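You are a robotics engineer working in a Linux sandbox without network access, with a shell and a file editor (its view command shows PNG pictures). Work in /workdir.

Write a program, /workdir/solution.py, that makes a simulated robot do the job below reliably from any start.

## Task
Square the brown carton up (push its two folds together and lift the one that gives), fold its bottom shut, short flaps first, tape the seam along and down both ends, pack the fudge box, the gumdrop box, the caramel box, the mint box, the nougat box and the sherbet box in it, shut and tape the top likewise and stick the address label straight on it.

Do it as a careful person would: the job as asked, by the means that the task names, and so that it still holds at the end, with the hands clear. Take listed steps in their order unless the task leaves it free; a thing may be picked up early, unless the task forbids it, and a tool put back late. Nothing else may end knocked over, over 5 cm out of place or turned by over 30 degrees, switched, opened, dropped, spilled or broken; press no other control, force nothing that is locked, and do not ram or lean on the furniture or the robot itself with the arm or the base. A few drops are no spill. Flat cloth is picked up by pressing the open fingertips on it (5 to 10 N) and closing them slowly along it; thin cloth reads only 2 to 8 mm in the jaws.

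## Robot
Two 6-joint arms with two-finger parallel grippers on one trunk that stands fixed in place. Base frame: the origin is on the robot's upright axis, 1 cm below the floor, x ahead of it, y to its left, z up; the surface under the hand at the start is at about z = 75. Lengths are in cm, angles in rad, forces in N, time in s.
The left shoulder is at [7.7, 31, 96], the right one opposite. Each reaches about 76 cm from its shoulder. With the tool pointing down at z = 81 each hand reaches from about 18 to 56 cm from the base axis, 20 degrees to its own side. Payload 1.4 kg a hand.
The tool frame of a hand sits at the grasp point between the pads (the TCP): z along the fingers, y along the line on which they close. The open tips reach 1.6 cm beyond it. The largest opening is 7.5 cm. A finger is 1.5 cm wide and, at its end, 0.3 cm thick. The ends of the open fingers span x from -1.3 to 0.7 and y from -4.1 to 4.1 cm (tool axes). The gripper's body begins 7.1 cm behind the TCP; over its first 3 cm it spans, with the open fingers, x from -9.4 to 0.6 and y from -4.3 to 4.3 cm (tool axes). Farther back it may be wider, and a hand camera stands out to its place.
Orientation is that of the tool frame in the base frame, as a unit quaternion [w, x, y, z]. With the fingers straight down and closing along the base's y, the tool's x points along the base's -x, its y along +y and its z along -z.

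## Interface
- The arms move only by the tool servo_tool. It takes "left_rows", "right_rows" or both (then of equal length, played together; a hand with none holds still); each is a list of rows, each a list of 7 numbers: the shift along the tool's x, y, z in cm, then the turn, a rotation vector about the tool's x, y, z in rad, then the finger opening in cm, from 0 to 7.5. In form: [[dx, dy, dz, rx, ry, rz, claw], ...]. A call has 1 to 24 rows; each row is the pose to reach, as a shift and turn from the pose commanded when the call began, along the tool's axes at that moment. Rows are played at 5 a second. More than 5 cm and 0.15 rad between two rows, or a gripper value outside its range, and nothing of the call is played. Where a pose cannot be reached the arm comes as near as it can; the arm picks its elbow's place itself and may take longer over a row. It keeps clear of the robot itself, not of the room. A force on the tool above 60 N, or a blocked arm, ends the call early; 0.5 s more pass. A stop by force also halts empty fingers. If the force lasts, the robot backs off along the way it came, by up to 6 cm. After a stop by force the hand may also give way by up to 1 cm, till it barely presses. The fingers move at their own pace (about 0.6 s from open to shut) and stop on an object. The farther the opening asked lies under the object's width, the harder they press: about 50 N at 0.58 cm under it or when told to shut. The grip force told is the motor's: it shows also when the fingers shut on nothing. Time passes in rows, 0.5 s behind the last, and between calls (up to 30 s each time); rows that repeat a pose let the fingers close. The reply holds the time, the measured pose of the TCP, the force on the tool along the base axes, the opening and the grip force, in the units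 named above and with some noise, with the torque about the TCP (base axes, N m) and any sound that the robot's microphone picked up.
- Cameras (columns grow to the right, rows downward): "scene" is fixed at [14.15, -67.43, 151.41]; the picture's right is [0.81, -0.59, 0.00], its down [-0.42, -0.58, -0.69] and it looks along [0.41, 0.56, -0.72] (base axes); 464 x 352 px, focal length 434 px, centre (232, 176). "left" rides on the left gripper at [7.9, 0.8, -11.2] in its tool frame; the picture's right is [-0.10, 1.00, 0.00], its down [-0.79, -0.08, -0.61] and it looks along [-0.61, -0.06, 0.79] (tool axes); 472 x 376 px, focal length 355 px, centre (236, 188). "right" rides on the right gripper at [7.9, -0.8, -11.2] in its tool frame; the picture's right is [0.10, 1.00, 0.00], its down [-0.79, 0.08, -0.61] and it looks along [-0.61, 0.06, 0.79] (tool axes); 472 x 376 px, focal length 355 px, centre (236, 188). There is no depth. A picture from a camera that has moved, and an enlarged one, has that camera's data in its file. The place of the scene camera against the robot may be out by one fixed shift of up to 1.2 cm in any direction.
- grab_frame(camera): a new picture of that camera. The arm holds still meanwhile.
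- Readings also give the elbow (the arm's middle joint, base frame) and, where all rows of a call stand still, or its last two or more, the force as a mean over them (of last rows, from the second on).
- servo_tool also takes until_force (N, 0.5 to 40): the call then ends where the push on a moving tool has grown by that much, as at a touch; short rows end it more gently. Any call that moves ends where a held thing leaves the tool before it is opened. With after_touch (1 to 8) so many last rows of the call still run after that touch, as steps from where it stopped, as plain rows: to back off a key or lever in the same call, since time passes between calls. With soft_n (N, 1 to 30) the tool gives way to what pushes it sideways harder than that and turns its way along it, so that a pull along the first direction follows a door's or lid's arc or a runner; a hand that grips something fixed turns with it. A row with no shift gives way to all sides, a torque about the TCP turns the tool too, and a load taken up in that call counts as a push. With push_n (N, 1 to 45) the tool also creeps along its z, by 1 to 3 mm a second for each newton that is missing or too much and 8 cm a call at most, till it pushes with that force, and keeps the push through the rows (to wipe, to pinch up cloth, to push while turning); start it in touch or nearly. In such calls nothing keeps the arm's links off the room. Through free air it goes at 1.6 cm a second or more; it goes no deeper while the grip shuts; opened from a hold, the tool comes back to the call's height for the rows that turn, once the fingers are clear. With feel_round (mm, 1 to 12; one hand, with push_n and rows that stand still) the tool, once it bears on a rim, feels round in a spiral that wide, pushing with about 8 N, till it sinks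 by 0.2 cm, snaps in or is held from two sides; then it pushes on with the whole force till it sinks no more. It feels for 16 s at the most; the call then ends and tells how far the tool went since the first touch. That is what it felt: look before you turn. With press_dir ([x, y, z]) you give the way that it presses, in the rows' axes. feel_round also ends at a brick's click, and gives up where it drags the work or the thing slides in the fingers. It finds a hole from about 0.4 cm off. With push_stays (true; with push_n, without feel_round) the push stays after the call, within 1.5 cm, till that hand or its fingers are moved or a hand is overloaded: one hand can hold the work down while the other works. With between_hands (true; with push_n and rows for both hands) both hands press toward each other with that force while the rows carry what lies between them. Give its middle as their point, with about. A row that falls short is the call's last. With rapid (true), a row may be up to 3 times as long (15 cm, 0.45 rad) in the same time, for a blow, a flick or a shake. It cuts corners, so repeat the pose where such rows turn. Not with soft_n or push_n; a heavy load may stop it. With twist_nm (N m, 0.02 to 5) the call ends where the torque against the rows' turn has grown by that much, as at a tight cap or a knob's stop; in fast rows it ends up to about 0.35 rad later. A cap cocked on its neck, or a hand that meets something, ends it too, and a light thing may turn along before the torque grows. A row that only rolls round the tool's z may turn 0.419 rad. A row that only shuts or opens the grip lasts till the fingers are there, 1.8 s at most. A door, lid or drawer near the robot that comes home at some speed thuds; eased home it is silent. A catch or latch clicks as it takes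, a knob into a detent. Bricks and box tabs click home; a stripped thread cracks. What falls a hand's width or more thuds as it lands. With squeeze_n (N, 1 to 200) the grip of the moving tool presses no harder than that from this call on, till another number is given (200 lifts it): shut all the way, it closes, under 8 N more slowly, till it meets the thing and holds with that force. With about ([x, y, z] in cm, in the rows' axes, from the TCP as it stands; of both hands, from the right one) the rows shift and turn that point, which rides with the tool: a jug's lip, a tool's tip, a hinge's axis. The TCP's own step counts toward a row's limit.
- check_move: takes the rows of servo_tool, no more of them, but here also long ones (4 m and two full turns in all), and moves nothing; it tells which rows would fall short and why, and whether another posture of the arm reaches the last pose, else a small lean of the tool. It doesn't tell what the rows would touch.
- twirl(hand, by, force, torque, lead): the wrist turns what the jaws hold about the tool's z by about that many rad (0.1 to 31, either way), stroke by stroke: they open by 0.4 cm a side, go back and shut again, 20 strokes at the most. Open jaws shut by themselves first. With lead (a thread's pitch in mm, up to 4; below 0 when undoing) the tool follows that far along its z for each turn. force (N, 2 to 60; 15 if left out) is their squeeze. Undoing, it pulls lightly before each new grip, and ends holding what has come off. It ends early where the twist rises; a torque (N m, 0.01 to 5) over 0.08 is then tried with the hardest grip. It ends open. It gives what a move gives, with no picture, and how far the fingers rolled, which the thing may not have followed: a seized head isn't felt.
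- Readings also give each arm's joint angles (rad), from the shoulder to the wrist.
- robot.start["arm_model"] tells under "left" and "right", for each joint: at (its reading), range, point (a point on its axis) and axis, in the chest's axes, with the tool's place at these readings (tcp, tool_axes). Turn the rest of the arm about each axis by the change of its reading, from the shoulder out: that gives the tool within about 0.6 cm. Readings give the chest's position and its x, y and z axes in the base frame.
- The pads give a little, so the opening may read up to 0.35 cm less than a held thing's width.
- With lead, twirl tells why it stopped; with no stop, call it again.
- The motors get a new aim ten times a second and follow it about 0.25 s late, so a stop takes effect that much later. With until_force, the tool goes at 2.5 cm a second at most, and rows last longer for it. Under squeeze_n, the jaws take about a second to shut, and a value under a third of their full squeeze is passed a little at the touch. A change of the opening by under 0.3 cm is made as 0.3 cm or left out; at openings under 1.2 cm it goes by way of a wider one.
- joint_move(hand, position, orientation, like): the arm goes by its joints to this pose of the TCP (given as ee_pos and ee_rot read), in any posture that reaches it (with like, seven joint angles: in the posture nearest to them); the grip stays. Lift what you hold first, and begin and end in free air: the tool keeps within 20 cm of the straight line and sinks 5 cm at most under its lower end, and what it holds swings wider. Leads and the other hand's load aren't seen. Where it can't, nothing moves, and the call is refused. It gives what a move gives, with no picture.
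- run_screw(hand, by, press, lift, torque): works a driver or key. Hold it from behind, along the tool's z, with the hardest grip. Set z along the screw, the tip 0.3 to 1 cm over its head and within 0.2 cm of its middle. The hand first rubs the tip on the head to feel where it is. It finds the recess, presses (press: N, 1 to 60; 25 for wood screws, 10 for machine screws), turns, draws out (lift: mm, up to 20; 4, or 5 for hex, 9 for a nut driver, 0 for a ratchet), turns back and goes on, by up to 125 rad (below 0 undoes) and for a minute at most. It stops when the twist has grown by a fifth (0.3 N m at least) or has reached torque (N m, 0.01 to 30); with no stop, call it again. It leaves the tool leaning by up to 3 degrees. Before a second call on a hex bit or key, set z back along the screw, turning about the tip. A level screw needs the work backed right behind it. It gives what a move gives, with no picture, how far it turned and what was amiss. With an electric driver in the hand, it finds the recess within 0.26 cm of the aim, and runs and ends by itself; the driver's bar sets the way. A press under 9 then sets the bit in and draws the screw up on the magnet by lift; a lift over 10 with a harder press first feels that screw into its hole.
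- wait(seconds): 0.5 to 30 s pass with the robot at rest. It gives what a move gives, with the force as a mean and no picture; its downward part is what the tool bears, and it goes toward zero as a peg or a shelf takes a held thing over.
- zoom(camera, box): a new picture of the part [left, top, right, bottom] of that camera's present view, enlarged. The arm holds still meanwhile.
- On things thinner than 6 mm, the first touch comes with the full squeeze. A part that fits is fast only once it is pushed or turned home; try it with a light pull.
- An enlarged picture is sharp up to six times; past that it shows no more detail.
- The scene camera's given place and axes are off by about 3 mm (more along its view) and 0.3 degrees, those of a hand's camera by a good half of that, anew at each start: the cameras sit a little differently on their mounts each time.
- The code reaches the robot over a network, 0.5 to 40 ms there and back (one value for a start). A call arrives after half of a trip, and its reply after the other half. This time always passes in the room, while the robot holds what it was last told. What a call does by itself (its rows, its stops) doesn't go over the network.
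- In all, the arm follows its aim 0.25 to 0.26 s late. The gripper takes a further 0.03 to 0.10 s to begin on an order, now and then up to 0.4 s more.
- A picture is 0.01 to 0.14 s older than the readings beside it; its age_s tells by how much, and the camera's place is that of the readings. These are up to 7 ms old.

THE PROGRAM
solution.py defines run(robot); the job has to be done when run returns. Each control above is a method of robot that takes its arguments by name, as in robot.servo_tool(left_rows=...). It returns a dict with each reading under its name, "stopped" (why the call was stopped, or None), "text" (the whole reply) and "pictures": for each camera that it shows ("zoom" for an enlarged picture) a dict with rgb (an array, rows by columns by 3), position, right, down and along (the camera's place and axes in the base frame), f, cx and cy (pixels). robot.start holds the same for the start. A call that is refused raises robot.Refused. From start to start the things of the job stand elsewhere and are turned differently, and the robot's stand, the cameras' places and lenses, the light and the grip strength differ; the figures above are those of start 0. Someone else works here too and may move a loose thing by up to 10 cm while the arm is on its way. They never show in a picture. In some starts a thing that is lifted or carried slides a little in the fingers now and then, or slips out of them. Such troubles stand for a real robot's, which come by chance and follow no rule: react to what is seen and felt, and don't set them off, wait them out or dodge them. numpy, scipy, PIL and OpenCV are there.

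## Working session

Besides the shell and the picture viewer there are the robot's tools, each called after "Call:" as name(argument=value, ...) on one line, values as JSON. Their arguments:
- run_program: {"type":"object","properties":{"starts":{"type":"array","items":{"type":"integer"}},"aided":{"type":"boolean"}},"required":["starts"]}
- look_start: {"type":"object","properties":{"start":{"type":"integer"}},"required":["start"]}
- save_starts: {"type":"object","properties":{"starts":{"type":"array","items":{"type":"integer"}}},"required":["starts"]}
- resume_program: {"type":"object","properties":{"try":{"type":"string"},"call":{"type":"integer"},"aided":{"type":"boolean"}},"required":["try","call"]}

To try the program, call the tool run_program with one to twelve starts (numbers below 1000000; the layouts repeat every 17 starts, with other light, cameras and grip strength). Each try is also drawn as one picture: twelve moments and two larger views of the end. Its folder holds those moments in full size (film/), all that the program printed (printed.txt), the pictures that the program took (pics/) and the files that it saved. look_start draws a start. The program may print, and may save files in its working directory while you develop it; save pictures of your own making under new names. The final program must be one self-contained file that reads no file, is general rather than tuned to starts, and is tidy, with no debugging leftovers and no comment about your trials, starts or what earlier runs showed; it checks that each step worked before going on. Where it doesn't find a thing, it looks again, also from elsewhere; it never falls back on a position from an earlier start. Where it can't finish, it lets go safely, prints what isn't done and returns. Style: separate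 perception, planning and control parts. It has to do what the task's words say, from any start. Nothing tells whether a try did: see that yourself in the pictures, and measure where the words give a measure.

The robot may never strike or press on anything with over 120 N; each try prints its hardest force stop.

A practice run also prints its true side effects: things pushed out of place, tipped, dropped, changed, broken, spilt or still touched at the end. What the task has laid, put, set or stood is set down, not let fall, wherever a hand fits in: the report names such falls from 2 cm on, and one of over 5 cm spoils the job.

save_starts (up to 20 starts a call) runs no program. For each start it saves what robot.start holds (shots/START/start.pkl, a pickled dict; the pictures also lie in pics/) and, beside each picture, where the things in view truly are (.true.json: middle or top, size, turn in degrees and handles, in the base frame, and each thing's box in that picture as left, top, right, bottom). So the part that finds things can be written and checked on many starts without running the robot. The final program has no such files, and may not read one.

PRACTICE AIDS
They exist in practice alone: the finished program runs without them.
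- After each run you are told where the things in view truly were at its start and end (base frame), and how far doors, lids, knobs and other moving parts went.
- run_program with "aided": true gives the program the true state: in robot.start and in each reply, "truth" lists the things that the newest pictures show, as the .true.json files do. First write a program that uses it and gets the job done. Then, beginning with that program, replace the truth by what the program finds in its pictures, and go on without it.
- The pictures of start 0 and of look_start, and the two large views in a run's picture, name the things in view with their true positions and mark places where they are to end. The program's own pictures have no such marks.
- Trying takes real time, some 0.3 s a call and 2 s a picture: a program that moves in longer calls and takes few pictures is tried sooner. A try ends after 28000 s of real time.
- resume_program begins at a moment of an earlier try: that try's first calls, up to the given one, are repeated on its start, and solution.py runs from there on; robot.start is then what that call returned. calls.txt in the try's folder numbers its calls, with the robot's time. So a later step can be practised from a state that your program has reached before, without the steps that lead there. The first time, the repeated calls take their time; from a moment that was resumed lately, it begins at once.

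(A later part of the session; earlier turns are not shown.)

```bash
cd /workdir && cat exp/lib.py
```

```text
import numpy as np, cv2, pickle, json
from scipy.spatial.transform import Rotation as Rot
np.set_printoptions(precision=2, suppress=True, linewidth=160)
UP=np.array([0,0,1.])
def unit(v):
    v=np.asarray(v,float); return v/np.linalg.norm(v)
def rot(axis,a): return Rot.from_rotvec(unit(axis)*a).as_matrix()
def rx(a): return rot([1,0,0],a)
def ry(a): return rot([0,1,0],a)
def rz(a): return rot([0,0,1],a)
def pose(p,R=None):
    T=np.eye(4); T[:3,3]=p
    if R is not None: T[:3,:3]=R
    return T
def inv(T): return pose(-T[:3,:3].T@T[:3,3],T[:3,:3].T)
def app(T,p): return np.asarray(p,float)@T[:3,:3].T+T[:3,3]
def rotvec(R): return Rot.from_matrix(R).as_rotvec()
def frame(z,x=None,y=None):
    z=unit(z)
    if x is not None:
        x=unit(np.asarray(x,float)-z*(z@x)); y=np.cross(z,x)
    else:
        y=unit(np.asarray(y,float)-z*(z@y)); x=np.cross(y,z)
    return np.c_[x,y,z]
def down(yaw=0.,pitch=0.,side=0.,roll=0.): return rz(yaw)@ry(np.pi-pitch)@rx(side)@rz(roll)
def blend(A,B,t): return pose(A[:3,3]+t*(B[:3,3]-A[:3,3]),A[:3,:3]@Rot.from_rotvec(t*rotvec(A[:3,:3].T@B[:3,:3])).as_matrix())
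def shifted(T,d):
    T=T.copy(); T[:3,3]+=d; return T
D=np.radians
LIM=np.array([[-2.58,2.58],[-1.535,2.059],[0.035,3.054],[-1.535,1.535],[-1.535,1.535],[-2.059,2.059]])
TOOL=np.array([4.4,0,16.62])
def fk(side,q):
    b=np.array([6,30. if side=='left' else -30.,96.]); Z=rz(q[0])
    p2=b+Z@[2,0,0]; p3=p2+Z@ry(q[1])@[0,0,26.4]; p4=p3+Z@ry(q[1]+q[2]-.24)@[0,0,25.22]
    R=Z@ry(q[1]+q[2]+q[3]); w=p4+R@[0,0,7.4]; R=R@rx(q[4])@rz(q[5])
    return pose(w+R@TOOL,R),[p2,p3,p4,w]
def ik(side,T):
    b=np.array([6,30. if side=='left' else -30.,96.]); w=app(T,-TOOL)-b
    yaw=np.arctan2(w[1],w[0]); R=rz(-yaw)@T[:3,:3]
    s=-np.arcsin(np.clip(R[1,2],-1,1)); th=np.arctan2(R[0,2],R[2,2])%(2*np.pi); r=np.arctan2(R[1,0],R[1,1])
    x=np.hypot(w[0],w[1])-2-7.4*np.sin(th); z=w[2]-7.4*np.cos(th); d=np.hypot(x,z)
    c=(d*d-26.4**2-25.22**2)/(2*26.4*25.22); e=np.arccos(np.clip(c,-1,1))
    q2=np.arctan2(x,z)-np.arctan2(25.22*np.sin(e),26.4+25.22*np.cos(e))
    q=np.array([yaw,q2,e+.24,th-q2-e-.24,s,r])
    m=min((q-LIM[:,0]).min(),(LIM[:,1]-q).min(),(51.62-d)/10)
    return q,m
def canon(side,j):
    s=-1 if side=='left' else 1
    return np.array([s*j[0],j[1],j[3],j[4],s*(j[5]-np.pi/2),s*j[6]])
def uncanon(side,q):
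    s=-1 if side=='left' else 1
    return [s*q[0],q[1],0.,q[2],q[3],s*q[4]+np.pi/2,s*q[5]]
def proj(c,P):
    d=np.asarray(P,float)-c['position']; z=d@c['along']
    return np.stack([c['cx']+c['f']*(d@c['right'])/z,c['cy']+c['f']*(d@c['down'])/z],-1)
def ray(c,uv):
    uv=np.asarray(uv,float)
    return c['along']+(uv[...,:1]-c['cx'])/c['f']*c['right']+(uv[...,1:]-c['cy'])/c['f']*c['down']
def onplane(c,uv,z):
    r=ray(c,uv); return c['position']+r*((z-c['position'][2])/r[...,2:])
SIDES=('left','right')
class Rig:
    def __init__(s,robot,state=None):
        s.robot=robot; s.r=dict(robot.start); s.n=0; s.log=[]; s.truth={}; s.take(robot.start)
        s.cmd={h:s.meas(h) for h in SIDES}; s.grip={h:7.5 for h in SIDES}; s.mem={}
        if state:
            S=pickle.load(open(state,'rb')); s.cmd,s.grip,s.n,s.mem=S['cmd'],S['grip'],S['n'],S['mem']; s.truth={**S['truth'],**s.truth}
    def mark(s,name):
        pickle.dump(dict(cmd=s.cmd,grip=s.grip,n=s.n,mem=s.mem,truth=s.truth),open(f'{name}.pkl','wb')); print('MARK',name,'call',s.n)
    def take(s,r):
        s.r.update(r); s.fresh={t['name']:t for t in r.get('truth',[])}; s.truth.update(s.fresh)
    def call(s,name,**k):
        s.n+=1; r=getattr(s.robot,name)(**k); s.take(r); return r
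    def meas(s,h):
        w,x,y,z=s.r[h+'_ee_rot']; return pose(s.r[h+'_ee_pos'],Rot.from_quat([x,y,z,w]).as_matrix())
    def force(s,h): return np.array(s.r[h+'_contact_force'])
    def q(s,h): return canon(h,s.r[h+'_joint angles'])
    def pic(s,cam,box=None):
        r=s.call('grab_frame',camera=cam) if box is None else s.call('zoom',camera=cam,box=[int(v) for v in box])
        p=r['pictures'][cam if box is None else 'zoom']
        s.log.append(dict(n=s.n,cam=cam,pic=p,q={h:s.q(h) for h in SIDES},T={h:s.meas(h) for h in SIDES},truth=s.fresh)); return p
    def look(s,P,size=30):
        c=s.robot.start['pictures']['scene'] if 'scene' not in s.mem else s.mem['scene']
        s.mem['scene']=c
        u=proj(c,P); k=c['f']*size/2/((np.array(P)-c['position'])@c['along'])
        u=np.clip(u,[min(k,232),min(k*.76,176)],[max(464-k,232),max(352-k*.76,176)])
        return s.pic('scene',[max(0,u[0]-k),max(0,u[1]-k*.76),min(464,u[0]+k),min(352,u[1]+k*.76)])
    def jm(s,h,T):
        x,y,z,w=Rot.from_matrix(T[:3,:3]).as_quat(); q,m=ik(h,T)
        if m<0: print('jm: margin',h,m,q)
        r=s.call('joint_move',hand=h,position=T[:3,3].tolist(),orientation=[w,x,y,z],like=[float(v) for v in uncanon(h,q)]); s.cmd[h]=T.copy(); return r
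    def move(s,left=None,right=None,gl=None,gr=None,step=3.,turn=.13,hold=0,**opt):
        goal={h:(g if isinstance(g,list) else [g]) for h,g in (('left',left),('right',right)) if g is not None}
        for h,g in (('left',gl),('right',gr)):
            if g is not None:
                s.grip[h]=g; goal.setdefault(h,[s.cmd[h]]*max([len(v) for v in goal.values()]+[1]))
        path={h:[] for h in goal}; at={h:s.cmd[h] for h in goal}
        for i in range(len(next(iter(goal.values())))):
            n=max(max(np.linalg.norm(goal[h][i][:3,3]-at[h][:3,3])/step,np.linalg.norm(rotvec(at[h][:3,:3].T@goal[h][i][:3,:3]))/turn) for h in goal)
            n=max(1,int(np.ceil(n-1e-6)))
            for h in goal:
                path[h]+=[blend(at[h],goal[h][i],(k+1)/n) for k in range(n)]; at[h]=goal[h][i]
        for h in goal:
            path[h]+=[path[h][-1]]*hold
            m=[ik(h,T) for T in path[h]]; w=min(m,key=lambda a:a[1])
            if w[1]<0: print('move: margin',h,round(w[1],2),w[0]); assert w[1]>-.06
        N=len(path[h]); size=int(np.ceil(N/np.ceil(N/24)))
        for a in range(0,N,size):
            rows={}
            for h in goal:
                rel=[inv(s.cmd[h])@T for T in path[h][a:a+size]]
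                rows[h+'_rows']=[[*map(float,T[:3,3]),*map(float,rotvec(T[:3,:3])),float(s.grip[h])] for T in rel]
            r=s.call('servo_tool',**rows,**opt)
            for h in goal: s.cmd[h]=path[h][a:a+size][-1]
            if r['stopped']:
                print('STOP',s.n,r['stopped'])
                for h in goal: s.cmd[h]=s.meas(h)
                break
        return r
    def show(s,h,tag=''):
        s.log.append(dict(n=s.n,h=h,cmd=s.cmd[h].copy(),qm=s.q(h),F=s.force(h),M=np.array(s.r[h+'_wrist_torque'])))
        M=s.meas(h); C=s.cmd[h]
        print(f'  {tag} {h[0]} lag',(M[:3,3]-C[:3,3]).round(1),np.degrees(rotvec(M[:3,:3]@C[:3,:3].T)).round(0),'F',s.force(h).round(0),'M',np.array(s.r[h+'_wrist_torque']),s.r[h+'_finger_gap'])
    def extra(s):
        return [l for l in s.r['text'].split('\n') if not l.startswith(('left_','right_','clock','chest','left joints allow','right joints allow')) and 'times; it has' not in l and l.strip() and l!='taken'] or ''
    def settle(s,h,T,n=2):
        for _ in range(n):
            M=s.meas(h); s.move(**{h:pose(s.cmd[h][:3,3]+T[:3,3]-M[:3,3],T[:3,:3]@M[:3,:3].T@s.cmd[h][:3,:3])})
    def carton(s,tag=''):
        t=s.truth.get('brown carton',{})
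        print('   carton',tag,t.get('centre'),t.get('yaw'),t.get('tilt'),'' if 'brown carton' in s.fresh else '(old)',' '.join(f"{''.join(w[0:2] for w in n.split()[2:])}={t['now']:.0f}" for n,t in sorted(s.fresh.items()) if 'now' in t))
    def dump(s): pickle.dump(s.log,open('log.pkl','wb'))
def camtool(h):
    s=1 if h=='right' else -1
    A=unit([-.61,.06*s,.79]); Rr=unit([.1*s,1,0]); return pose([7.9,-.8*s,-11.2],np.c_[Rr,np.cross(A,Rr),A])
HAND=np.array([[0,-4,1.6],[0,4,1.6],[-9.4,-5,-7.1],[-9.4,5,-7.1],[.6,5,-7.1],[.6,-5,-7.1],[9.5,0,-10]])
def eye(h,target,dist,az,el,floor=83):
    al=-np.array([np.cos(el)*np.cos(az),np.cos(el)*np.sin(az),np.sin(el)]); C=camtool(h)
    best=(-9,None)
    for r in np.arange(0,360,10):
        T=pose(np.array(target)-al*dist,frame(al,x=[1,0,.01])@rz(D(r)))@inv(C)@pose([0,0,0])
        T=pose(np.array(target)-al*dist,frame(al,x=[1,0,.01])@rz(D(r))@rx(D(-12)))@inv(C)
        m=ik(h,T)[1]
        if app(T,HAND)[:,2].min()>floor and m>best[0]: best=(m,T)
    return best
def zoomat(g,h,P,half=70):
    C=g.meas(h)@camtool(h); p=app(inv(C),P); u=np.array([236,188])+354.6*p[:2]/p[2]
    u=np.clip(u,[half,half*.8],[472-half,376-half*.8])
    return g.pic(h,[u[0]-half,u[1]-half*.8,u[0]+half,u[1]+half*.8])

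KP=np.array([80,80,80,10,10,10.])
def jac(h,q):
    T=fk(h,q)[0]; J=np.zeros((6,6))
    for i in range(6):
        d=np.zeros(6); d[i]=1e-5; U=fk(h,q+d)[0]; J[:3,i]=(U[:3,3]-T[:3,3])/1e-3; J[3:,i]=rotvec(U[:3,:3]@T[:3,:3].T)/1e-5
    return J
def press(h,T,F,at=(0,0,1.6)):
    """command that makes the hand, held at T, push with F"""
    q=ik(h,T)[0]; F=np.asarray(F,float); w=np.r_[F,np.cross(T[:3,:3]@at,F)/100]
    return fk(h,q+jac(h,q).T@w/KP)[0]
ROLLER=np.array([29.45,-3.3,0])
def ggrasp(rev,p,gx=9.5,gz=-.8):
    z=np.array([np.sin(p),0,-np.cos(p)]); x=np.array([np.cos(p),0,np.sin(p)])*(1 if rev else -1)
    return pose([gx,0,gz],frame(z,x=x))
def gunpose(P,t,gam):
    x=-t*np.cos(gam)+UP*np.sin(gam); y=t*np.sin(gam)+UP*np.cos(gam)
    R=np.c_[x,y,np.cross(x,y)]; return pose(P-R@ROLLER,R)
def guntruth(g):
    t=g.truth['red tape gun']; return pose(t['centre'],rz(D(t['yaw'])))@pose([-15.35,-1.69,0])
def gunshow(g,tag=''):
    t=g.truth['red tape gun']; print('   gun',tag,t['centre'],t['yaw'],t['tilt'],t['handles'],'' if 'red tape gun' in g.fresh else '(old)')

GCOM=np.array([18.5,1.,0])
def loaded(h,T,loads):
    """command that holds the hand at T while it exerts the forces [(F, tool point)]"""
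    q=ik(h,T)[0]; w=sum(np.r_[F,np.cross(T[:3,:3]@at,F)/100] for F,at in loads)
    return fk(h,q+jac(h,q).T@w/KP)[0]
def guncmd(Wg,G,F=(0,0,0),w=4.3):
    Gi=inv(G); return loaded('right',Wg@G,[(w*UP,app(Gi,GCOM)),(np.array(F,float),app(Gi,ROLLER))])

HANDBALLS=np.array([[-4.4,0,-14.5,3.3],[-4.4,0,-11.5,3.3],[-7,2.6,-8.8,2.6],[-7,-2.6,-8.8,2.6],[-1.8,2.6,-8.8,2.6],[-1.8,-2.6,-8.8,2.6],
  [1.5,0,-12.5,1.],[3.5,0,-12.3,1.],[5.5,0,-12,1.],[8.3,0,-11.7,2.]])
FINGERBALLS=np.array([[-.3,.3,1.0,.7],[-.5,.5,-.3,1.],[-1,.8,-2,1.5],[-1.7,1,-4,2.],[-4.5,1,-5.3,2.]])
def balls(h,q,gap=0):
    T,(p2,p3,p4,w)=fk(h,q); t=np.linspace(0,1,6)[:,None]
    arm=np.r_[p2+t*(p3-p2),p3+t[1:]*(p4-p3),[w,w+rz(q[0])@ry(q[1]+q[2]+q[3])@[-6.5,0,0]]]
    F=FINGERBALLS+[0,gap/2,0,0]; H=np.r_[HANDBALLS,F,F*[1,-1,1,1]]
    return np.r_[np.c_[arm,np.full(len(arm),3.8)],np.c_[app(T,H[:,:3]),H[:,3]]]
def gap2(A,B): return (np.linalg.norm(A[:,None,:3]-B[None,:,:3],axis=2)-A[:,None,3]-B[None,:,3]).min()
def gapbox(A,T,half):
    d=np.abs(app(inv(T),A[:,:3]))-half
    return np.linalg.norm(np.maximum(d,0),axis=1)+np.minimum(d.max(1),0)-A[:,3]

TIP=np.array([-.3,0,1.6])
def attip(p,R): return pose(p,R)@pose(-TIP)
def cradle(h,al,th,half=12.3):
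    """hand pose in the frame (ex,ef,up) of the carton's middle"""
    sg=1 if h=='right' else -1; d=np.array([0,np.sin(th),np.cos(th)]); e=np.array([sg,0,0.])
    return attip(e*half,frame(-e*np.cos(al)+d*np.sin(al),x=-d))

WALLS={'front':(0,8.65),'back':(0,-8.65),'left':(-12.2,0),'right':(12.2,0)}
def ktruth(g):
    """true carton frame: x to the right wall, z from bottom to top, y to the front wall"""
    A,B=[],[]; F=g.fresh
    for w,(x,y) in WALLS.items():
        t=F.get('brown carton' if w=='front' else f'brown carton {w} wall')
        if t: A.append([x,y,0]); B.append(t['centre'])
        for e,s in (('bottom',-1),('top',1)):
            t=F.get(f'brown carton {w} {e} flap')
            if t:
                p=np.array([x,y,s*(4.7 if x else 5.07)]); ax=np.cross([0,0,s],-unit([x,y,0]))
                A+=[p,p+8*ax]; B+=[t['pivot'],np.array(t['pivot'])+8*np.array(t['axis'])]
    A,B=np.array(A,float),np.array(B,float)
    if len(A)<4: print('ktruth: few parts'); return g.mem['K']
    R=Rot.align_vectors(B-B.mean(0),A-A.mean(0))[0].as_matrix(); K=pose(B.mean(0)-R@A.mean(0),R); g.mem['K']=K
    g.mem['Kerr']=np.abs(app(K,A)-B).max(); return K
def kshow(g,tag=''):
    K=ktruth(g); R=K[:3,:3]
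    print(tag,'K',K[:3,3].round(1),'yaw %.0f roll %.0f slant %.0f e%.1f'%(np.degrees(np.arctan2(R[1,0],R[0,0])),np.degrees(np.arctan2(R[2,1],R[2,2])),np.degrees(np.arcsin(R[2,0])),g.mem['Kerr']),
      ' '.join(f"{n.split()[2][0]}{n.split()[3][0]}={t['now']:.0f}" for n,t in sorted(g.fresh.items()) if 'now' in t and (abs(t['now'])>1.5) and not('wall' in n and abs(t['now']-90)<1.5)),g.extra())
    return K
_c=Rot.random(30000,random_state=1).as_matrix()
def aim(h,tips,z,x,need=.12,wz=3.):
    """orientation nearest to frame(z,x) that reaches all tips"""
    R0=frame(z,x=x); cost=wz*np.arccos(np.clip(_c[:,:,2]@R0[:,2],-1,1))+np.arccos(np.clip(_c[:,:,0]@R0[:,0],-1,1))
    for R in [R0,*_c[np.argsort(cost)[:3000]]]:
        if all(ik(h,attip(p,R))[1]>need for p in tips):
            if R is not R0: print('aim',h,'dz %.0f dx %.0f'%tuple(np.degrees(np.arccos([R[:,2]@R0[:,2],R[:,0]@R0[:,0]]))))
            return R
    raise ValueError('no aim')

def _r(a,i,j):
    R=np.zeros(a.shape+(3,3)); R[...,:,:]=np.eye(3); c,s=np.cos(a),np.sin(a); R[...,i,i]=c; R[...,j,j]=c; R[...,i,j]=-s; R[...,j,i]=s; return R
def vfk(h,Q):
    Q=np.asarray(Q,float); b=np.array([6,30. if h=='left' else -30.,96.]); Z=_r(Q[...,0],0,1); Y=lambda a:Z@_r(a,2,0)
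    p2=b+2*Z[...,0]; p3=p2+26.4*Y(Q[...,1])[...,2]; p4=p3+25.22*Y(Q[...,1]+Q[...,2]-.24)[...,2]
    L=Y(Q[...,1]+Q[...,2]+Q[...,3]); w=p4+7.4*L[...,2]; R=L@_r(Q[...,4],1,2)@_r(Q[...,5],0,1)
    return w+R@TOOL,R,(p2,p3,p4,w,w-6.5*L[...,0])
def vballs(h,Q,gap=7.5,load=None):
    p,R,(p2,p3,p4,w,m)=vfk(h,Q); t=np.linspace(0,1,6)
    arm=np.stack([p2+k*(p3-p2) for k in t]+[p3+k*(p4-p3) for k in t[1:]]+[w,m],-2)
    F=FINGERBALLS+[0,gap/2,0,0]; H=np.r_[HANDBALLS,F,F*[1,-1,1,1]]
    if load is not None: H=np.r_[H,load]
    return np.concatenate([arm,p[...,None,:]+np.einsum('...ij,bj->...bi',R,H[:,:3])],-2),np.r_[np.full(13,3.8),H[:,3]]
def clearance(P,r,boxes,zt,other=None):
    d=P[...,2]-zt
    for T,half in boxes:
        e=np.abs(app(inv(T),P))-half; d=np.minimum(d,np.linalg.norm(np.maximum(e,0),axis=-1)+np.minimum(e.max(-1),0))
    if other is not None: d=np.minimum(d,(np.linalg.norm(P[...,None,:]-other[0],axis=-1)-other[1]).min(-1)-1.5)
    return (d-r).min(-1)
def route(h,q0,q1,free,want=3.):
    def line(a,b): return np.linspace(a,b,int(np.abs(b-a).max()/.05)+2)
    e0,e1=free(q0[None])[0],free(q1[None])[0]; p0,p1=vfk(h,q0)[0],vfk(h,q1)[0]
    def slack(Q):
        p=vfk(h,Q)[0]
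        need=np.minimum(want,np.minimum(e0-.3+.25*np.linalg.norm(p-p0,axis=1),e1-.3+.25*np.linalg.norm(p-p1,axis=1)))
        return min((free(Q)-need).min(),(((vfk(h,Q)[2][3]-[6,-30*SG[h],0])*_r(Q[:,0],0,1)[...,0]).sum(-1)-8).min())
    best=(slack(line(q0,q1)),[q0,q1]); rng=np.random.default_rng(0)
    for k in range(400):
        if best[0]>=0: break
        s=.15+k/400; n=1+k%2
        ts=[rng.uniform(.2,.8)] if n==1 else [rng.uniform(0,.3),rng.uniform(.7,1)]
        lift=rng.uniform(0,1.5*s)*np.array([0,-.6,-.5,.3,0,0])
        via=[np.clip(q0+t*(q1-q0)+lift+rng.normal(0,.4*s,6),LIM[:,0]+.1,LIM[:,1]-.1) for t in ts]
        for v in via: v[2]=max(v[2],.5)
        W=[q0,*via,q1]; v=slack(np.concatenate([line(a,b) for a,b in zip(W,W[1:])]))
        if v>best[0]: best=(v,W)
    if best[0]<0: print('route: slack',h,round(best[0],1))
    W=best[1]; return np.concatenate([line(a,b)[1:] for a,b in zip(W,W[1:])])
def goto(g,h,T,boxes,zt,load=None,step=4.):
    o='left' if h=='right' else 'right'; other=vballs(o,g.q(o),g.grip[o],g.mem.get('load_'+o))
    q1,m=ik(h,T)
    if m<0: print('goto: margin',h,m,q1)
    Q=route(h,ik(h,g.cmd[h])[0],q1,lambda Q:clearance(*vballs(h,Q,g.grip[h],load),boxes,zt,other))
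    p,R,_=vfk(h,Q); path=[]; last=g.cmd[h]; prev=None
    for a,b in zip(p,R):
        U=pose(a,b)
        if prev is not None and (np.linalg.norm(a-last[:3,3])>step or np.linalg.norm(rotvec(last[:3,:3].T@b))>.14): path.append(prev); last=prev
        prev=U
    return g.move(**{h:path+[T]},step=4.9,turn=.148)
def things(g):
    return [(pose(t['centre'],rz(D(t['yaw']))),np.array(t['size'])/2) for n,t in g.truth.items() if n.endswith(' box') or n in('label feeder','red tape gun') and not t['tilt']]
TUBE=np.array([12.4,8.8,13.7])
def work(K,zt):
    x=unit(K[:3,0]*[1,1,0]); x=x if x[1]<0 else -x
    return np.array([*K[:2,3],zt]),x,np.cross(UP,x)
SG={'left':-1,'right':1}
SLAB=(pose([2,0,85]),np.array([15.3,50,4]))
_things=things
def things(g): return _things(g)+[SLAB]
def flappose(hinge,inward,b,r,s,psi,sg):
    """pinch on a flap that stands up from hinge, leaning inward by b"""
    u=UP*np.cos(b)+inward*np.sin(b); n=inward*np.cos(b)-UP*np.sin(b); e=np.cross(UP,inward)
    return pose(hinge+r*u+s*e,frame(-u*np.cos(psi)+e*np.sin(psi),y=sg*n))

def vik(h,p,R):
    b=np.array([6,30. if h=='left' else -30.,96.]); w=p-R@TOOL-b
    yaw=np.arctan2(w[...,1],w[...,0]); R=_r(-yaw,0,1)@R
    s=-np.arcsin(np.clip(R[...,1,2],-1,1)); th=np.arctan2(R[...,0,2],R[...,2,2])%(2*np.pi); r=np.arctan2(R[...,1,0],R[...,1,1])
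    x=np.hypot(w[...,0],w[...,1])-2-7.4*np.sin(th); z=w[...,2]-7.4*np.cos(th); d=np.hypot(x,z)
    e=np.arccos(np.clip((d*d-26.4**2-25.22**2)/(2*26.4*25.22),-1,1))
    q2=np.arctan2(x,z)-np.arctan2(25.22*np.sin(e),26.4+25.22*np.cos(e))
    q=np.stack([yaw,q2,e+.24,th-q2-e-.24,s,r],-1)
    return q,np.minimum(np.minimum(q-LIM[:,0],LIM[:,1]-q).min(-1),(51.62-d)/10)
def flapaxes(c,ex,ef,H,name):
    """hinge middle, inward, half width; name in L R N F"""
    d={'L':ex,'R':-ex,'N':ef,'F':-ef}[name]; short=name in 'LR'
    return c-d*(12.2 if short else 8.65)+UP*(H-.35*short),d,8.2 if short else 12.
def kboxes(c,ex,ef,H,**ang):
    out=[(pose(c+UP*H/2,np.c_[ex,ef,UP]),np.array([12.35,8.8,H/2]))]
    for n,b in ang.items():
        p,d,w=flapaxes(c,ex,ef,H,n); u=UP*np.cos(D(b))+d*np.sin(D(b))
        out.append((pose(p+4.3*u,frame(u,x=np.cross(UP,d))),np.array([w,.15,4.3])))
    return out
def onflap(c,ex,ef,H,name,b,r=6.5,s=0,off=.35):
    p,d,w=flapaxes(c,ex,ef,H,name); u=UP*np.cos(D(b))+d*np.sin(D(b)); n=d*np.cos(D(b))-UP*np.sin(D(b))
    return p+r*u+s*(ef if name in 'LR' else ex)-off*n,n
def poke(h,tips,boxes,zt,gap=0,n=12000,want=.8,extra=None):
    """smooth orientations that bring the fingertip to each tip, clear of boxes[i]"""
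    C=_c[:n]; sets=[]
    for i,(p,B) in enumerate(zip(tips,boxes)):
        q,m=vik(h,p-C@TIP,C); k=np.where(m>.06)[0]; P,r=vballs(h,q[k],gap); keep=np.ones(len(r),bool); keep[[23,28]]=False
        d=clearance(P[:,keep],r[keep],B,zt); sc=np.minimum(m[k],.3)*4+np.minimum(d,want)*2
        if extra: sc=sc+extra(i,C[k],P,r)
        o=np.argsort(-sc)[:700]; sets.append((k[o],q[k][o],sc[o],m[k][o],d[o]))
    val=sets[0][2]; back=[]
    for a,b in zip(sets,sets[1:]):
        t=val[:,None]-3*((a[1][:,None]-b[1][None])**2).sum(-1); back.append(t.argmax(0)); val=t.max(0)+b[2]
    j=[val.argmax()]
    for b in back[::-1]: j.append(b[j[-1]])
    j=j[::-1]; print('poke',h,'m',np.array([s[3][i] for s,i in zip(sets,j)]),'d',np.array([s[4][i] for s,i in zip(sets,j)]).round(1),'z',C[sets[0][0][j[0]]][:,2],C[sets[-1][0][j[-1]]][:,2])
    return [attip(p,C[s[0][i]]) for p,s,i in zip(tips,sets,j)]
def pushed(h,T,F): return loaded(h,T,[(np.asarray(F,float),TIP)])

def pinchpose(c,ex,ef,H,name,b,r,s,psi,sg):
    p,d,w=flapaxes(c,ex,ef,H,name); u=UP*np.cos(D(b))+d*np.sin(D(b)); n=d*np.cos(D(b))-UP*np.sin(D(b)); e=ef if name in 'LR' else ex
    return pose(p+r*u+s*e,frame(-u*np.cos(D(psi))+e*np.sin(D(psi)),y=sg*n))
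def rate(h,Ts,boxes,zt,gap=0.,skip=(23,28,24,29,25,30)):
    Ts=np.array(Ts); q,m=vik(h,Ts[:,:3,3],Ts[:,:3,:3]); P,r=vballs(h,q,gap); k=np.ones(len(r),bool); k[list(skip)]=False
    return m.min(),min(clearance(P[i,k],r[k],B,zt) for i,B in enumerate(boxes))
GUNBALLS=np.array([[1,0,0,1.7],[4,0,0,1.7],[7,0,0,1.7],[21.3,2.55,0,3.6],[15.7,2.55,0,3.6],[18.5,5.3,0,3.6],[18.5,-.3,0,3.6],[25,-1.5,0,3.2],[28.8,-2.6,0,3.]])
def gunload(G): return np.c_[app(inv(G),GUNBALLS[:,:3]),GUNBALLS[:,3]]
def env(g,gun=True):
    out=[b for n,b in ((n,(pose(t['centre'],rz(D(t['yaw']))),np.array(t['size'])/2)) for n,t in g.truth.items() if n.endswith(' box') or gun and n=='red tape gun')]
    t=g.truth['address label']; out.append((pose(t['centre'],rz(D(t['yaw'])))@pose([0,1.5,-3.7]),np.array([6.3,7.5,3.9])))
    return out+[SLAB]
def fetchgun(g,box,zt):
    g.move(gr=7.5); goto(g,'right',pose([36,-50,97],down(D(-20),D(10))),box+env(g),zt); g.pic('right')
    def grab(G):
        W=guntruth(g); T=shifted(W@G,9*UP); goto(g,'right',T,box+env(g),zt); g.settle('right',T,1); g.move(right=shifted(g.cmd['right'],-9*UP),step=2); g.move(gr=0); return W
    G=ggrasp(0,0,10); W=grab(G)
    g.move(right=guncmd(shifted(W,10*UP),G),step=1)
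    W2=pose([32.4,-51.7,W[2,3]],rz(D(75)))
    g.move(right=guncmd(shifted(W2,10*UP),G),step=2,turn=.1); g.move(right=W2@G,step=1); g.move(gr=6); g.move(right=shifted(g.cmd['right'],12*UP)); g.pic('right')
    G=ggrasp(1,D(15),10); W=grab(G)
    g.move(right=guncmd(shifted(W,14*UP),G),step=1); g.pic('right'); gunshow(g); return G

def choose(h,pts,boxes,zt,gap=0,other=None,pref=None,skip=(0,1,23,28),C=_c,w=.5,cap=.4):
    pts=np.array(pts); q,m=vik(h,pts[:,None]-C@TIP,C[None]); m=m.min(0); i=np.where(m>0)[0]; B,r=vballs(h,q[:,i],gap); keep=np.ones(len(r),bool); keep[list(skip)]=False
    d=np.min([clearance(B[j][:,keep],r[keep],b,zt,other) for j,b in enumerate(boxes)],0)
    sc=np.minimum(cap,np.minimum(m[i],.1+w*d))+(0 if pref is None else pref(C[i])); j=sc.argmax(); print(' choose',h[0],'m %.2f d %.1f'%(m[i[j]],d[j]),C[i[j]][:,2].round(1)); return C[i[j]]
def oth(g,h):
    o='left' if h=='right' else 'right'; return vballs(o,g.q(o),g.grip[o],g.mem.get('load_'+o))
```

```bash
cd /workdir && for f in e2 e3 e9 e10 e11 e12; do echo "## $f"; cat exp/$f.py; done
```

```text
## e2
def run(robot):
    g=Rig(robot)
    t=g.truth['brown carton']; zt=t['foot_top_z'][0]; a=D(t['yaw']); ex=np.array([np.cos(a),np.sin(a),0]); ef=np.cross(UP,ex)
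    c=np.array([*t['centre'][:2],zt]); A=c-12*ex; H=c+12*ex; yaw=a+np.pi/2
    def tip(p,lean,pitch=D(15)):  # lean>0: tip points toward +ex
        R=rot(ef,-lean)@down(yaw,pitch); return pose(p,R)@pose([0.3,0,-1.6])
    g.move(gl=0,gr=0)
    g.jm('left',tip(A-2*ex+6*UP,D(10))); g.jm('right',tip(H+19.5*ex+6*UP,D(15)))
    g.move(left=tip(A-2*ex-.8*UP,D(10)),right=tip(H+19.5*ex-.5*UP,D(15)),step=1.5)
    def st(th,F,leanA=10,leanB=15,low=0.5,Fz=0):
        B=H+(17*np.cos(D(th))+.6)*ex+(17*np.sin(D(th))-low)*UP; d=unit(B-A)
        g.move(left=press('left',tip(A-.3*ex-.6*UP,D(leanA)),F*d[0]*0+F*ex-2*UP),right=press('right',tip(B,D(leanB)),-F*d-Fz*UP),step=1.5)
        print(th,F,'L',g.meas('left')[:3,3],g.force('left'),'R',g.meas('right')[:3,3],g.force('right'),end=''); g.carton()
        return g.truth['brown carton left wall']['now']
    st(0,4)
    for th,F in [(0,8),(8,8),(15,10),(15,13),(15,16),(15,19),(15,22),(15,25)]:
        if st(th,F)>5: break
    st(25,6)
    g.mark('m1'); g.look(c+8*ex+5*UP,60)
    for th in range(40,91,10): st(th,3,max(10,th-40)*.8,15+(th-20)*.1,low=1+(th-20)/35)
    g.look(c+8*ex+5*UP,60)
    g.mark('m2')
    g.move(left=shifted(g.cmd['left'],[0,6,6])); g.jm('left',pose([30,35,98],down())); g.carton('left off')
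    for th in range(100,171,10):
        B=H+(17*np.cos(D(th))+.6)*ex+(17*np.sin(D(th))-2)*UP
        g.move(right=tip(B,D(22)),step=1.5); g.show('right',th); g.carton()
    g.look(c+8*ex+5*UP,60)
    g.dump()
## e3
def run(robot):
    g=Rig(robot,'/workdir/runs/010_start13/m2.pkl')
    zt=73.1; a=D(-96); ex=np.array([np.cos(a),np.sin(a),0]); ef=np.cross(UP,ex)
    c=np.array([40.5,-4.,zt]); A=c-12*ex; H=c+12*ex; yaw=a+np.pi/2
    def tip(p,lean,pitch=D(15)):  # lean>0: tip points toward +ex
        R=rot(ef,-lean)@down(yaw,pitch); return pose(p,R)@pose([0.3,0,-1.6])
    g.move(left=shifted(g.cmd['left'],[0,6,6])); g.jm('left',pose([30,35,98],down())); g.pic('scene')
    B=lambda th,up=0:tip(H+(17*np.cos(D(th))+.6)*ex+(17*np.sin(D(th))-2+up)*UP,D(22))
    top=lambda th,up=0:tip(H+(17*np.cos(D(th))-2.5)*ex+(17*np.sin(D(th))+.6+up)*UP,D(10))
    g.move(right=[B(t) for t in range(100,141,10)],step=1.5)
    for w in (5,25,0.5):
        g.call('wait',seconds=w); g.carton('135')
        g.move(right=[B(t,1) for t in range(130,89,-10)]+[B(80,4)],step=1.5)
        g.call('wait',seconds=2); g.carton(f'free after {w}')
        if w==.5: break
        th=g.truth['brown carton right wall']['now']
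        g.move(right=[top(th,4),top(th,-1)],step=1.5)
        g.move(right=[top(t,-1) for t in np.linspace(th,137,8)],step=1.5)
    g.mark('m3')
    # flap: back bottom flap
    th=D(g.truth['brown carton right wall']['now']); c=np.array(g.truth['brown carton']['centre']); K=c+17*np.cos(th)*ex+(17*np.sin(th)+.15)*UP-5.05*ef
    g.jm('left',tip(K+5*ef-5*ex+4*UP,0,D(25))); g.move(left=tip(K+5*ef-5*ex-.8*UP,0,D(25)),step=1); g.show('left'); g.carton()
    F=lambda b,r=5.5:tip(K+4*ex+r*(-np.cos(D(b))*ef-np.sin(D(b))*UP)+.5*(np.cos(D(b))*UP-np.sin(D(b))*ef),D(-10),D(min(60,b*.5)))
    g.move(right=F(-40),step=2)
    for mx in (45,90,135):
        g.move(right=[F(b) for b in range(-10,mx+1,15)]+[F(mx)],step=1.5); g.show('right',mx); g.carton(); g.look(c+8*UP,50)
        g.move(right=[F(b) for b in range(mx,-31,-15)],step=1.5); g.call('wait',seconds=1); g.carton('released')
    g.dump()
## e9
def run(robot):
    g=Rig(robot,'/workdir/runs/013_start13/m1.pkl')
    zt=73.1; a=D(-96); ex=np.array([np.cos(a),np.sin(a),0]); ef=np.cross(UP,ex); c=np.array([40.5,-3.5,zt])
    def T(f,z,b,h,s,psi,sg,r=6,dn=0):
        u=-ef*np.cos(D(b))+UP*np.sin(D(b)); n=ef*np.sin(D(b))+UP*np.cos(D(b))
        return pose(c+f*ef+z*UP+s*ex+r*u+dn*n,frame(-u*np.cos(D(psi))+ex*np.sin(D(psi)),y=sg*n))
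    arc=lambda ph,dz=0:(-8.65-25.4*np.sin(D(47-ph)),25.4*np.cos(D(47-ph))+dz)
    way=[(-5.05,17.5,45),(-6,22,50),(*arc(33,1),60),(*arc(40,-.3),65),(*arc(50,-.3),70),(*arc(60),70),(*arc(75),70),(*arc(90),80),(10,17.5,85)]
    best=max((min(ik(h,T(*w,h,s,psi,sg))[1] for w in way+[(-8.5,13,45)]),h,s,psi,sg) for h in SIDES for s in (-4,0,4) for psi in range(-50,51,10) for sg in (1,-1))
    print(best); h=best[1]; P=best[1:]
    g.move(right=shifted(g.cmd['right'],[0,0,5]))
    mv=lambda T,**k:g.move(**{h:T},**k)
    low=shifted(T(-5.05,17.5,45,*P),-3.4*UP-1.3*ef)
    goto(g,h,shifted(low,-4*ef),things(g)+[(pose(c+8.85*UP,frame(ef,x=ex)),TUBE)],zt); mv(low); g.pic('scene')
    mv(T(-5.05,17.5,45,*P,dn=2.5),step=1)
    g.move(**{h:T(-5.05,17.5,45,*P),'g'+h[0]:2},step=.7); g.move(**{'g'+h[0]:0}); kshow(g,'shut')
    for w in way[1:]:
        mv(T(*w,*P),step=.8)
        if w in way[2::3]: kshow(g,np.round(w))
    g.move(**{'g'+h[0]:4}); mv(T(*way[-1],*P,r=11.5)); g.pic('scene'); K=kshow(g,'free')
    g.mark('m1'); g.move(gl=0,gr=0)
    c,ex,ef=work(K,zt); H=18.75; box=things(g)+[(K,TUBE)]
    P=lambda h,b,r=6.5: c+SG[h]*(12.2-r*np.sin(D(b))+.15*np.cos(D(b)))*ex+(H-.35+r*np.cos(D(b))+.15*np.sin(D(b)))*UP
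    R={h:aim(h,[P(h,b) for b in(-25,60,125)],-SG[h]*ex*np.cos(D(50))-UP*np.sin(D(50))+.15*ef,SG[h]*ex) for h in SIDES}
    for h in SIDES[::-1]: goto(g,h,attip(P(h,-25),R[h]),box,zt)
    for b in (0,15,35,60,90,110,125):
        g.move(**{h:attip(P(h,b),R[h]) for h in SIDES},step=1); kshow(g,b)
    g.look(c+20*UP,60); g.call('wait',seconds=4); kshow(g,'4s')
    g.move(**{h:[attip(P(h,b),R[h]) for b in (90,60,30,0)] for h in SIDES},step=1.5); g.look(c+20*UP,60); kshow(g,'rest')
    g.mark('m2'); g.dump()
## e10
def run(robot):
    g=Rig(robot,'/workdir/runs/024_start13/m1.pkl'); zt=73.1
    g.pic('scene'); K=kshow(g); g.move(gl=4,gr=4)
    c,ex,ef=work(K,zt); H=18.75; box=things(g)+[(K,TUBE+[1,0,0])]
    for h,psi,sg in (('right',-45,1),('left',45,-1)):
        F=lambda b,r=6.8:flappose(c+SG[h]*12.2*ex+18.4*UP,-SG[h]*ex,D(b),r,0,D(psi),sg)
        mv=lambda T,**k:g.move(**{h:T},**k)
        goto(g,h,F(0)@pose([0,0,-6]),box,zt); mv(F(0)); g.move(**{'g'+h[0]:0}); kshow(g,'shut')
        for b in (10,25,45): mv(F(b),step=1,turn=.06); kshow(g,b); g.show(h)
        g.call('wait',seconds=3); kshow(g,'3s'); g.look(c+20*UP,60)
        g.move(**{'g'+h[0]:5}); kshow(g,'open'); mv([F(35)@pose([0,0,-5])]); kshow(g,'off')
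        goto(g,h,pose(c+SG[h]*28*ex+24*UP,down(0,D(30))),box,zt); g.look(c+20*UP,60); K=kshow(g,'rest'); c,ex,ef=work(K,zt)
    g.mark('m2'); g.dump()
## e11
def run(robot):
    g=Rig(robot,'/workdir/runs/026_start13/m2.pkl'); zt=73.1
    g.pic('scene'); K=kshow(g); g.move(gl=0,gr=0)
    c,ex,ef=work(K,zt); H=18.75; box=things(g)+[(K,TUBE+[1,0,0])]
    P=lambda h,b,r=6.5: c+SG[h]*(12.2-r*np.sin(D(b))+.15*np.cos(D(b)))*ex+(H-.35+r*np.cos(D(b))+.15*np.sin(D(b)))*UP
    def T(h,b,el=50): return attip(P(h,b),frame(-SG[h]*ex*np.cos(D(el))-UP*np.sin(D(el)),x=SG[h]*ex))
    for h in SIDES[::-1]: goto(g,h,T(h,0),box,zt)
    for b in (30,45,60,90,110,125):
        g.move(**{h:T(h,b,50+max(0,b-60)*.25) for h in SIDES},step=1); K=kshow(g,b)
        if abs(g.truth['brown carton right wall']['now']-90)>20: break
    g.look(c+20*UP,60); g.call('wait',seconds=5); kshow(g,'5s'); g.show('left'); g.show('right')
    g.move(**{h:[T(h,b,60) for b in (90,60,45)] for h in SIDES},step=1.5); g.look(c+20*UP,60); kshow(g,'rest')
    g.call('wait',seconds=10); kshow(g,'10s')
    g.mark('m3'); g.dump()
## e12
def run(robot):
    g=Rig(robot,'/workdir/runs/027_start13/m3.pkl'); zt=73.1; H=18.75
    K=g.mem['K']; c,ex,ef=work(K,zt); env=things(g)
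    park={'left':pose([30,25,99],down(0,D(30))),'right':pose([30,-35,99],down(0,D(30)))}
    g.move(**{h:shifted(g.cmd[h],5*UP+3*SG[h]*ex) for h in SIDES},gl=4)
    box=env+kboxes(c,ex,ef,H,L=64,R=64,N=0,F=0); goto(g,'right',park['right'],box,zt)
    c2=np.array([38,-8,zt]); ex2=rz(D(-63))[:,0]; ef2=np.cross(UP,ex2)
    F=lambda c,ex,ef,sg:flappose(c-8.65*ef+H*UP,ef,0,7,6,D(-50),sg)
    sg=max((1,-1),key=lambda s:ik('left',F(c,ex,ef,s))[1])
    goto(g,'left',F(c,ex,ef,sg)@pose([0,0,-6]),box,zt); g.move(left=F(c,ex,ef,sg)); g.move(gl=0)
    g.move(left=shifted(F(c2,ex2,ef2,sg),.3*UP),step=1,turn=.06); g.move(gl=4); g.move(left=g.cmd['left']@pose([0,0,-6]))
    g.pic('scene'); c,ex,ef=work(kshow(g,'moved'),zt)
    bs=[45,70,90,110,130,150]; path={}
    for h,n in (('left','L'),('right','R')):
        C=[onflap(c,ex,ef,H,n,b,6.5) for b in bs]
        path[h]=poke(h,[p for p,_ in C],[kboxes(c,ex,ef,H,L=b,R=b,N=0,F=0)[1:]+[(pose(c+25*UP-SG[h]*10*ex,np.c_[ex,ef,UP]),np.array([10.5,40,40])),(pose(c+SG[h]*12.2*ex+9.2*UP,np.c_[ex,ef,UP]),np.array([.15,8.6,9.2]))] for b in bs],zt)
        path[h]=[pushed(h,T,m*(0 if b<60 else 3)) for T,(_,m),b in zip(path[h],C,bs)]
        goto(g,h,path[h][0],env+kboxes(c,ex,ef,H,L=64,R=64,N=0,F=0),zt)
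    g.move(**{h:path[h][1:4] for h in SIDES},step=1); kshow(g,110)
    for i in (4,5): g.move(**{h:path[h][i] for h in SIDES},step=1); kshow(g,bs[i])
    g.look(c+20*UP,60); g.call('wait',seconds=5); kshow(g,'5s')
    g.move(**{h:path[h][-2::-1] for h in SIDES},step=1.5); g.pic('scene'); c,ex,ef=work(kshow(g,'rest'),zt)
    g.mark('m1')
    bs=[-15,20,45,70,92]
    for h,n in (('left','F'),('right','N')):
        C=[onflap(c,ex,ef,H,n,b,7,-3 if b<50 else SG[h]*3-3*(b<80)*(1+SG[h])/2) for b in bs]
        path[h]=poke(h,[p for p,_ in C],[kboxes(c,ex,ef,H,N=b,F=b) for b in bs],zt)
        path[h]=[pushed(h,T,m*f) for T,(_,m),f in zip(path[h],C,(0,2,3,4,6))]
    for h in SIDES[::-1]: goto(g,h,path[h][0],env+kboxes(c,ex,ef,H,L=80,R=80,N=0,F=0),zt)
    for i in range(1,5): g.move(**{h:path[h][i] for h in SIDES},step=1); kshow(g,bs[i])
    g.look(c+20*UP,60); g.call('wait',seconds=8); kshow(g,'8s')
    g.move(**{h:[path[h][3],path[h][2],shifted(path[h][2],4*UP)] for h in SIDES},step=1.5); g.look(c+20*UP,60); kshow(g,'rest')
    g.mark('m2'); g.dump()
```

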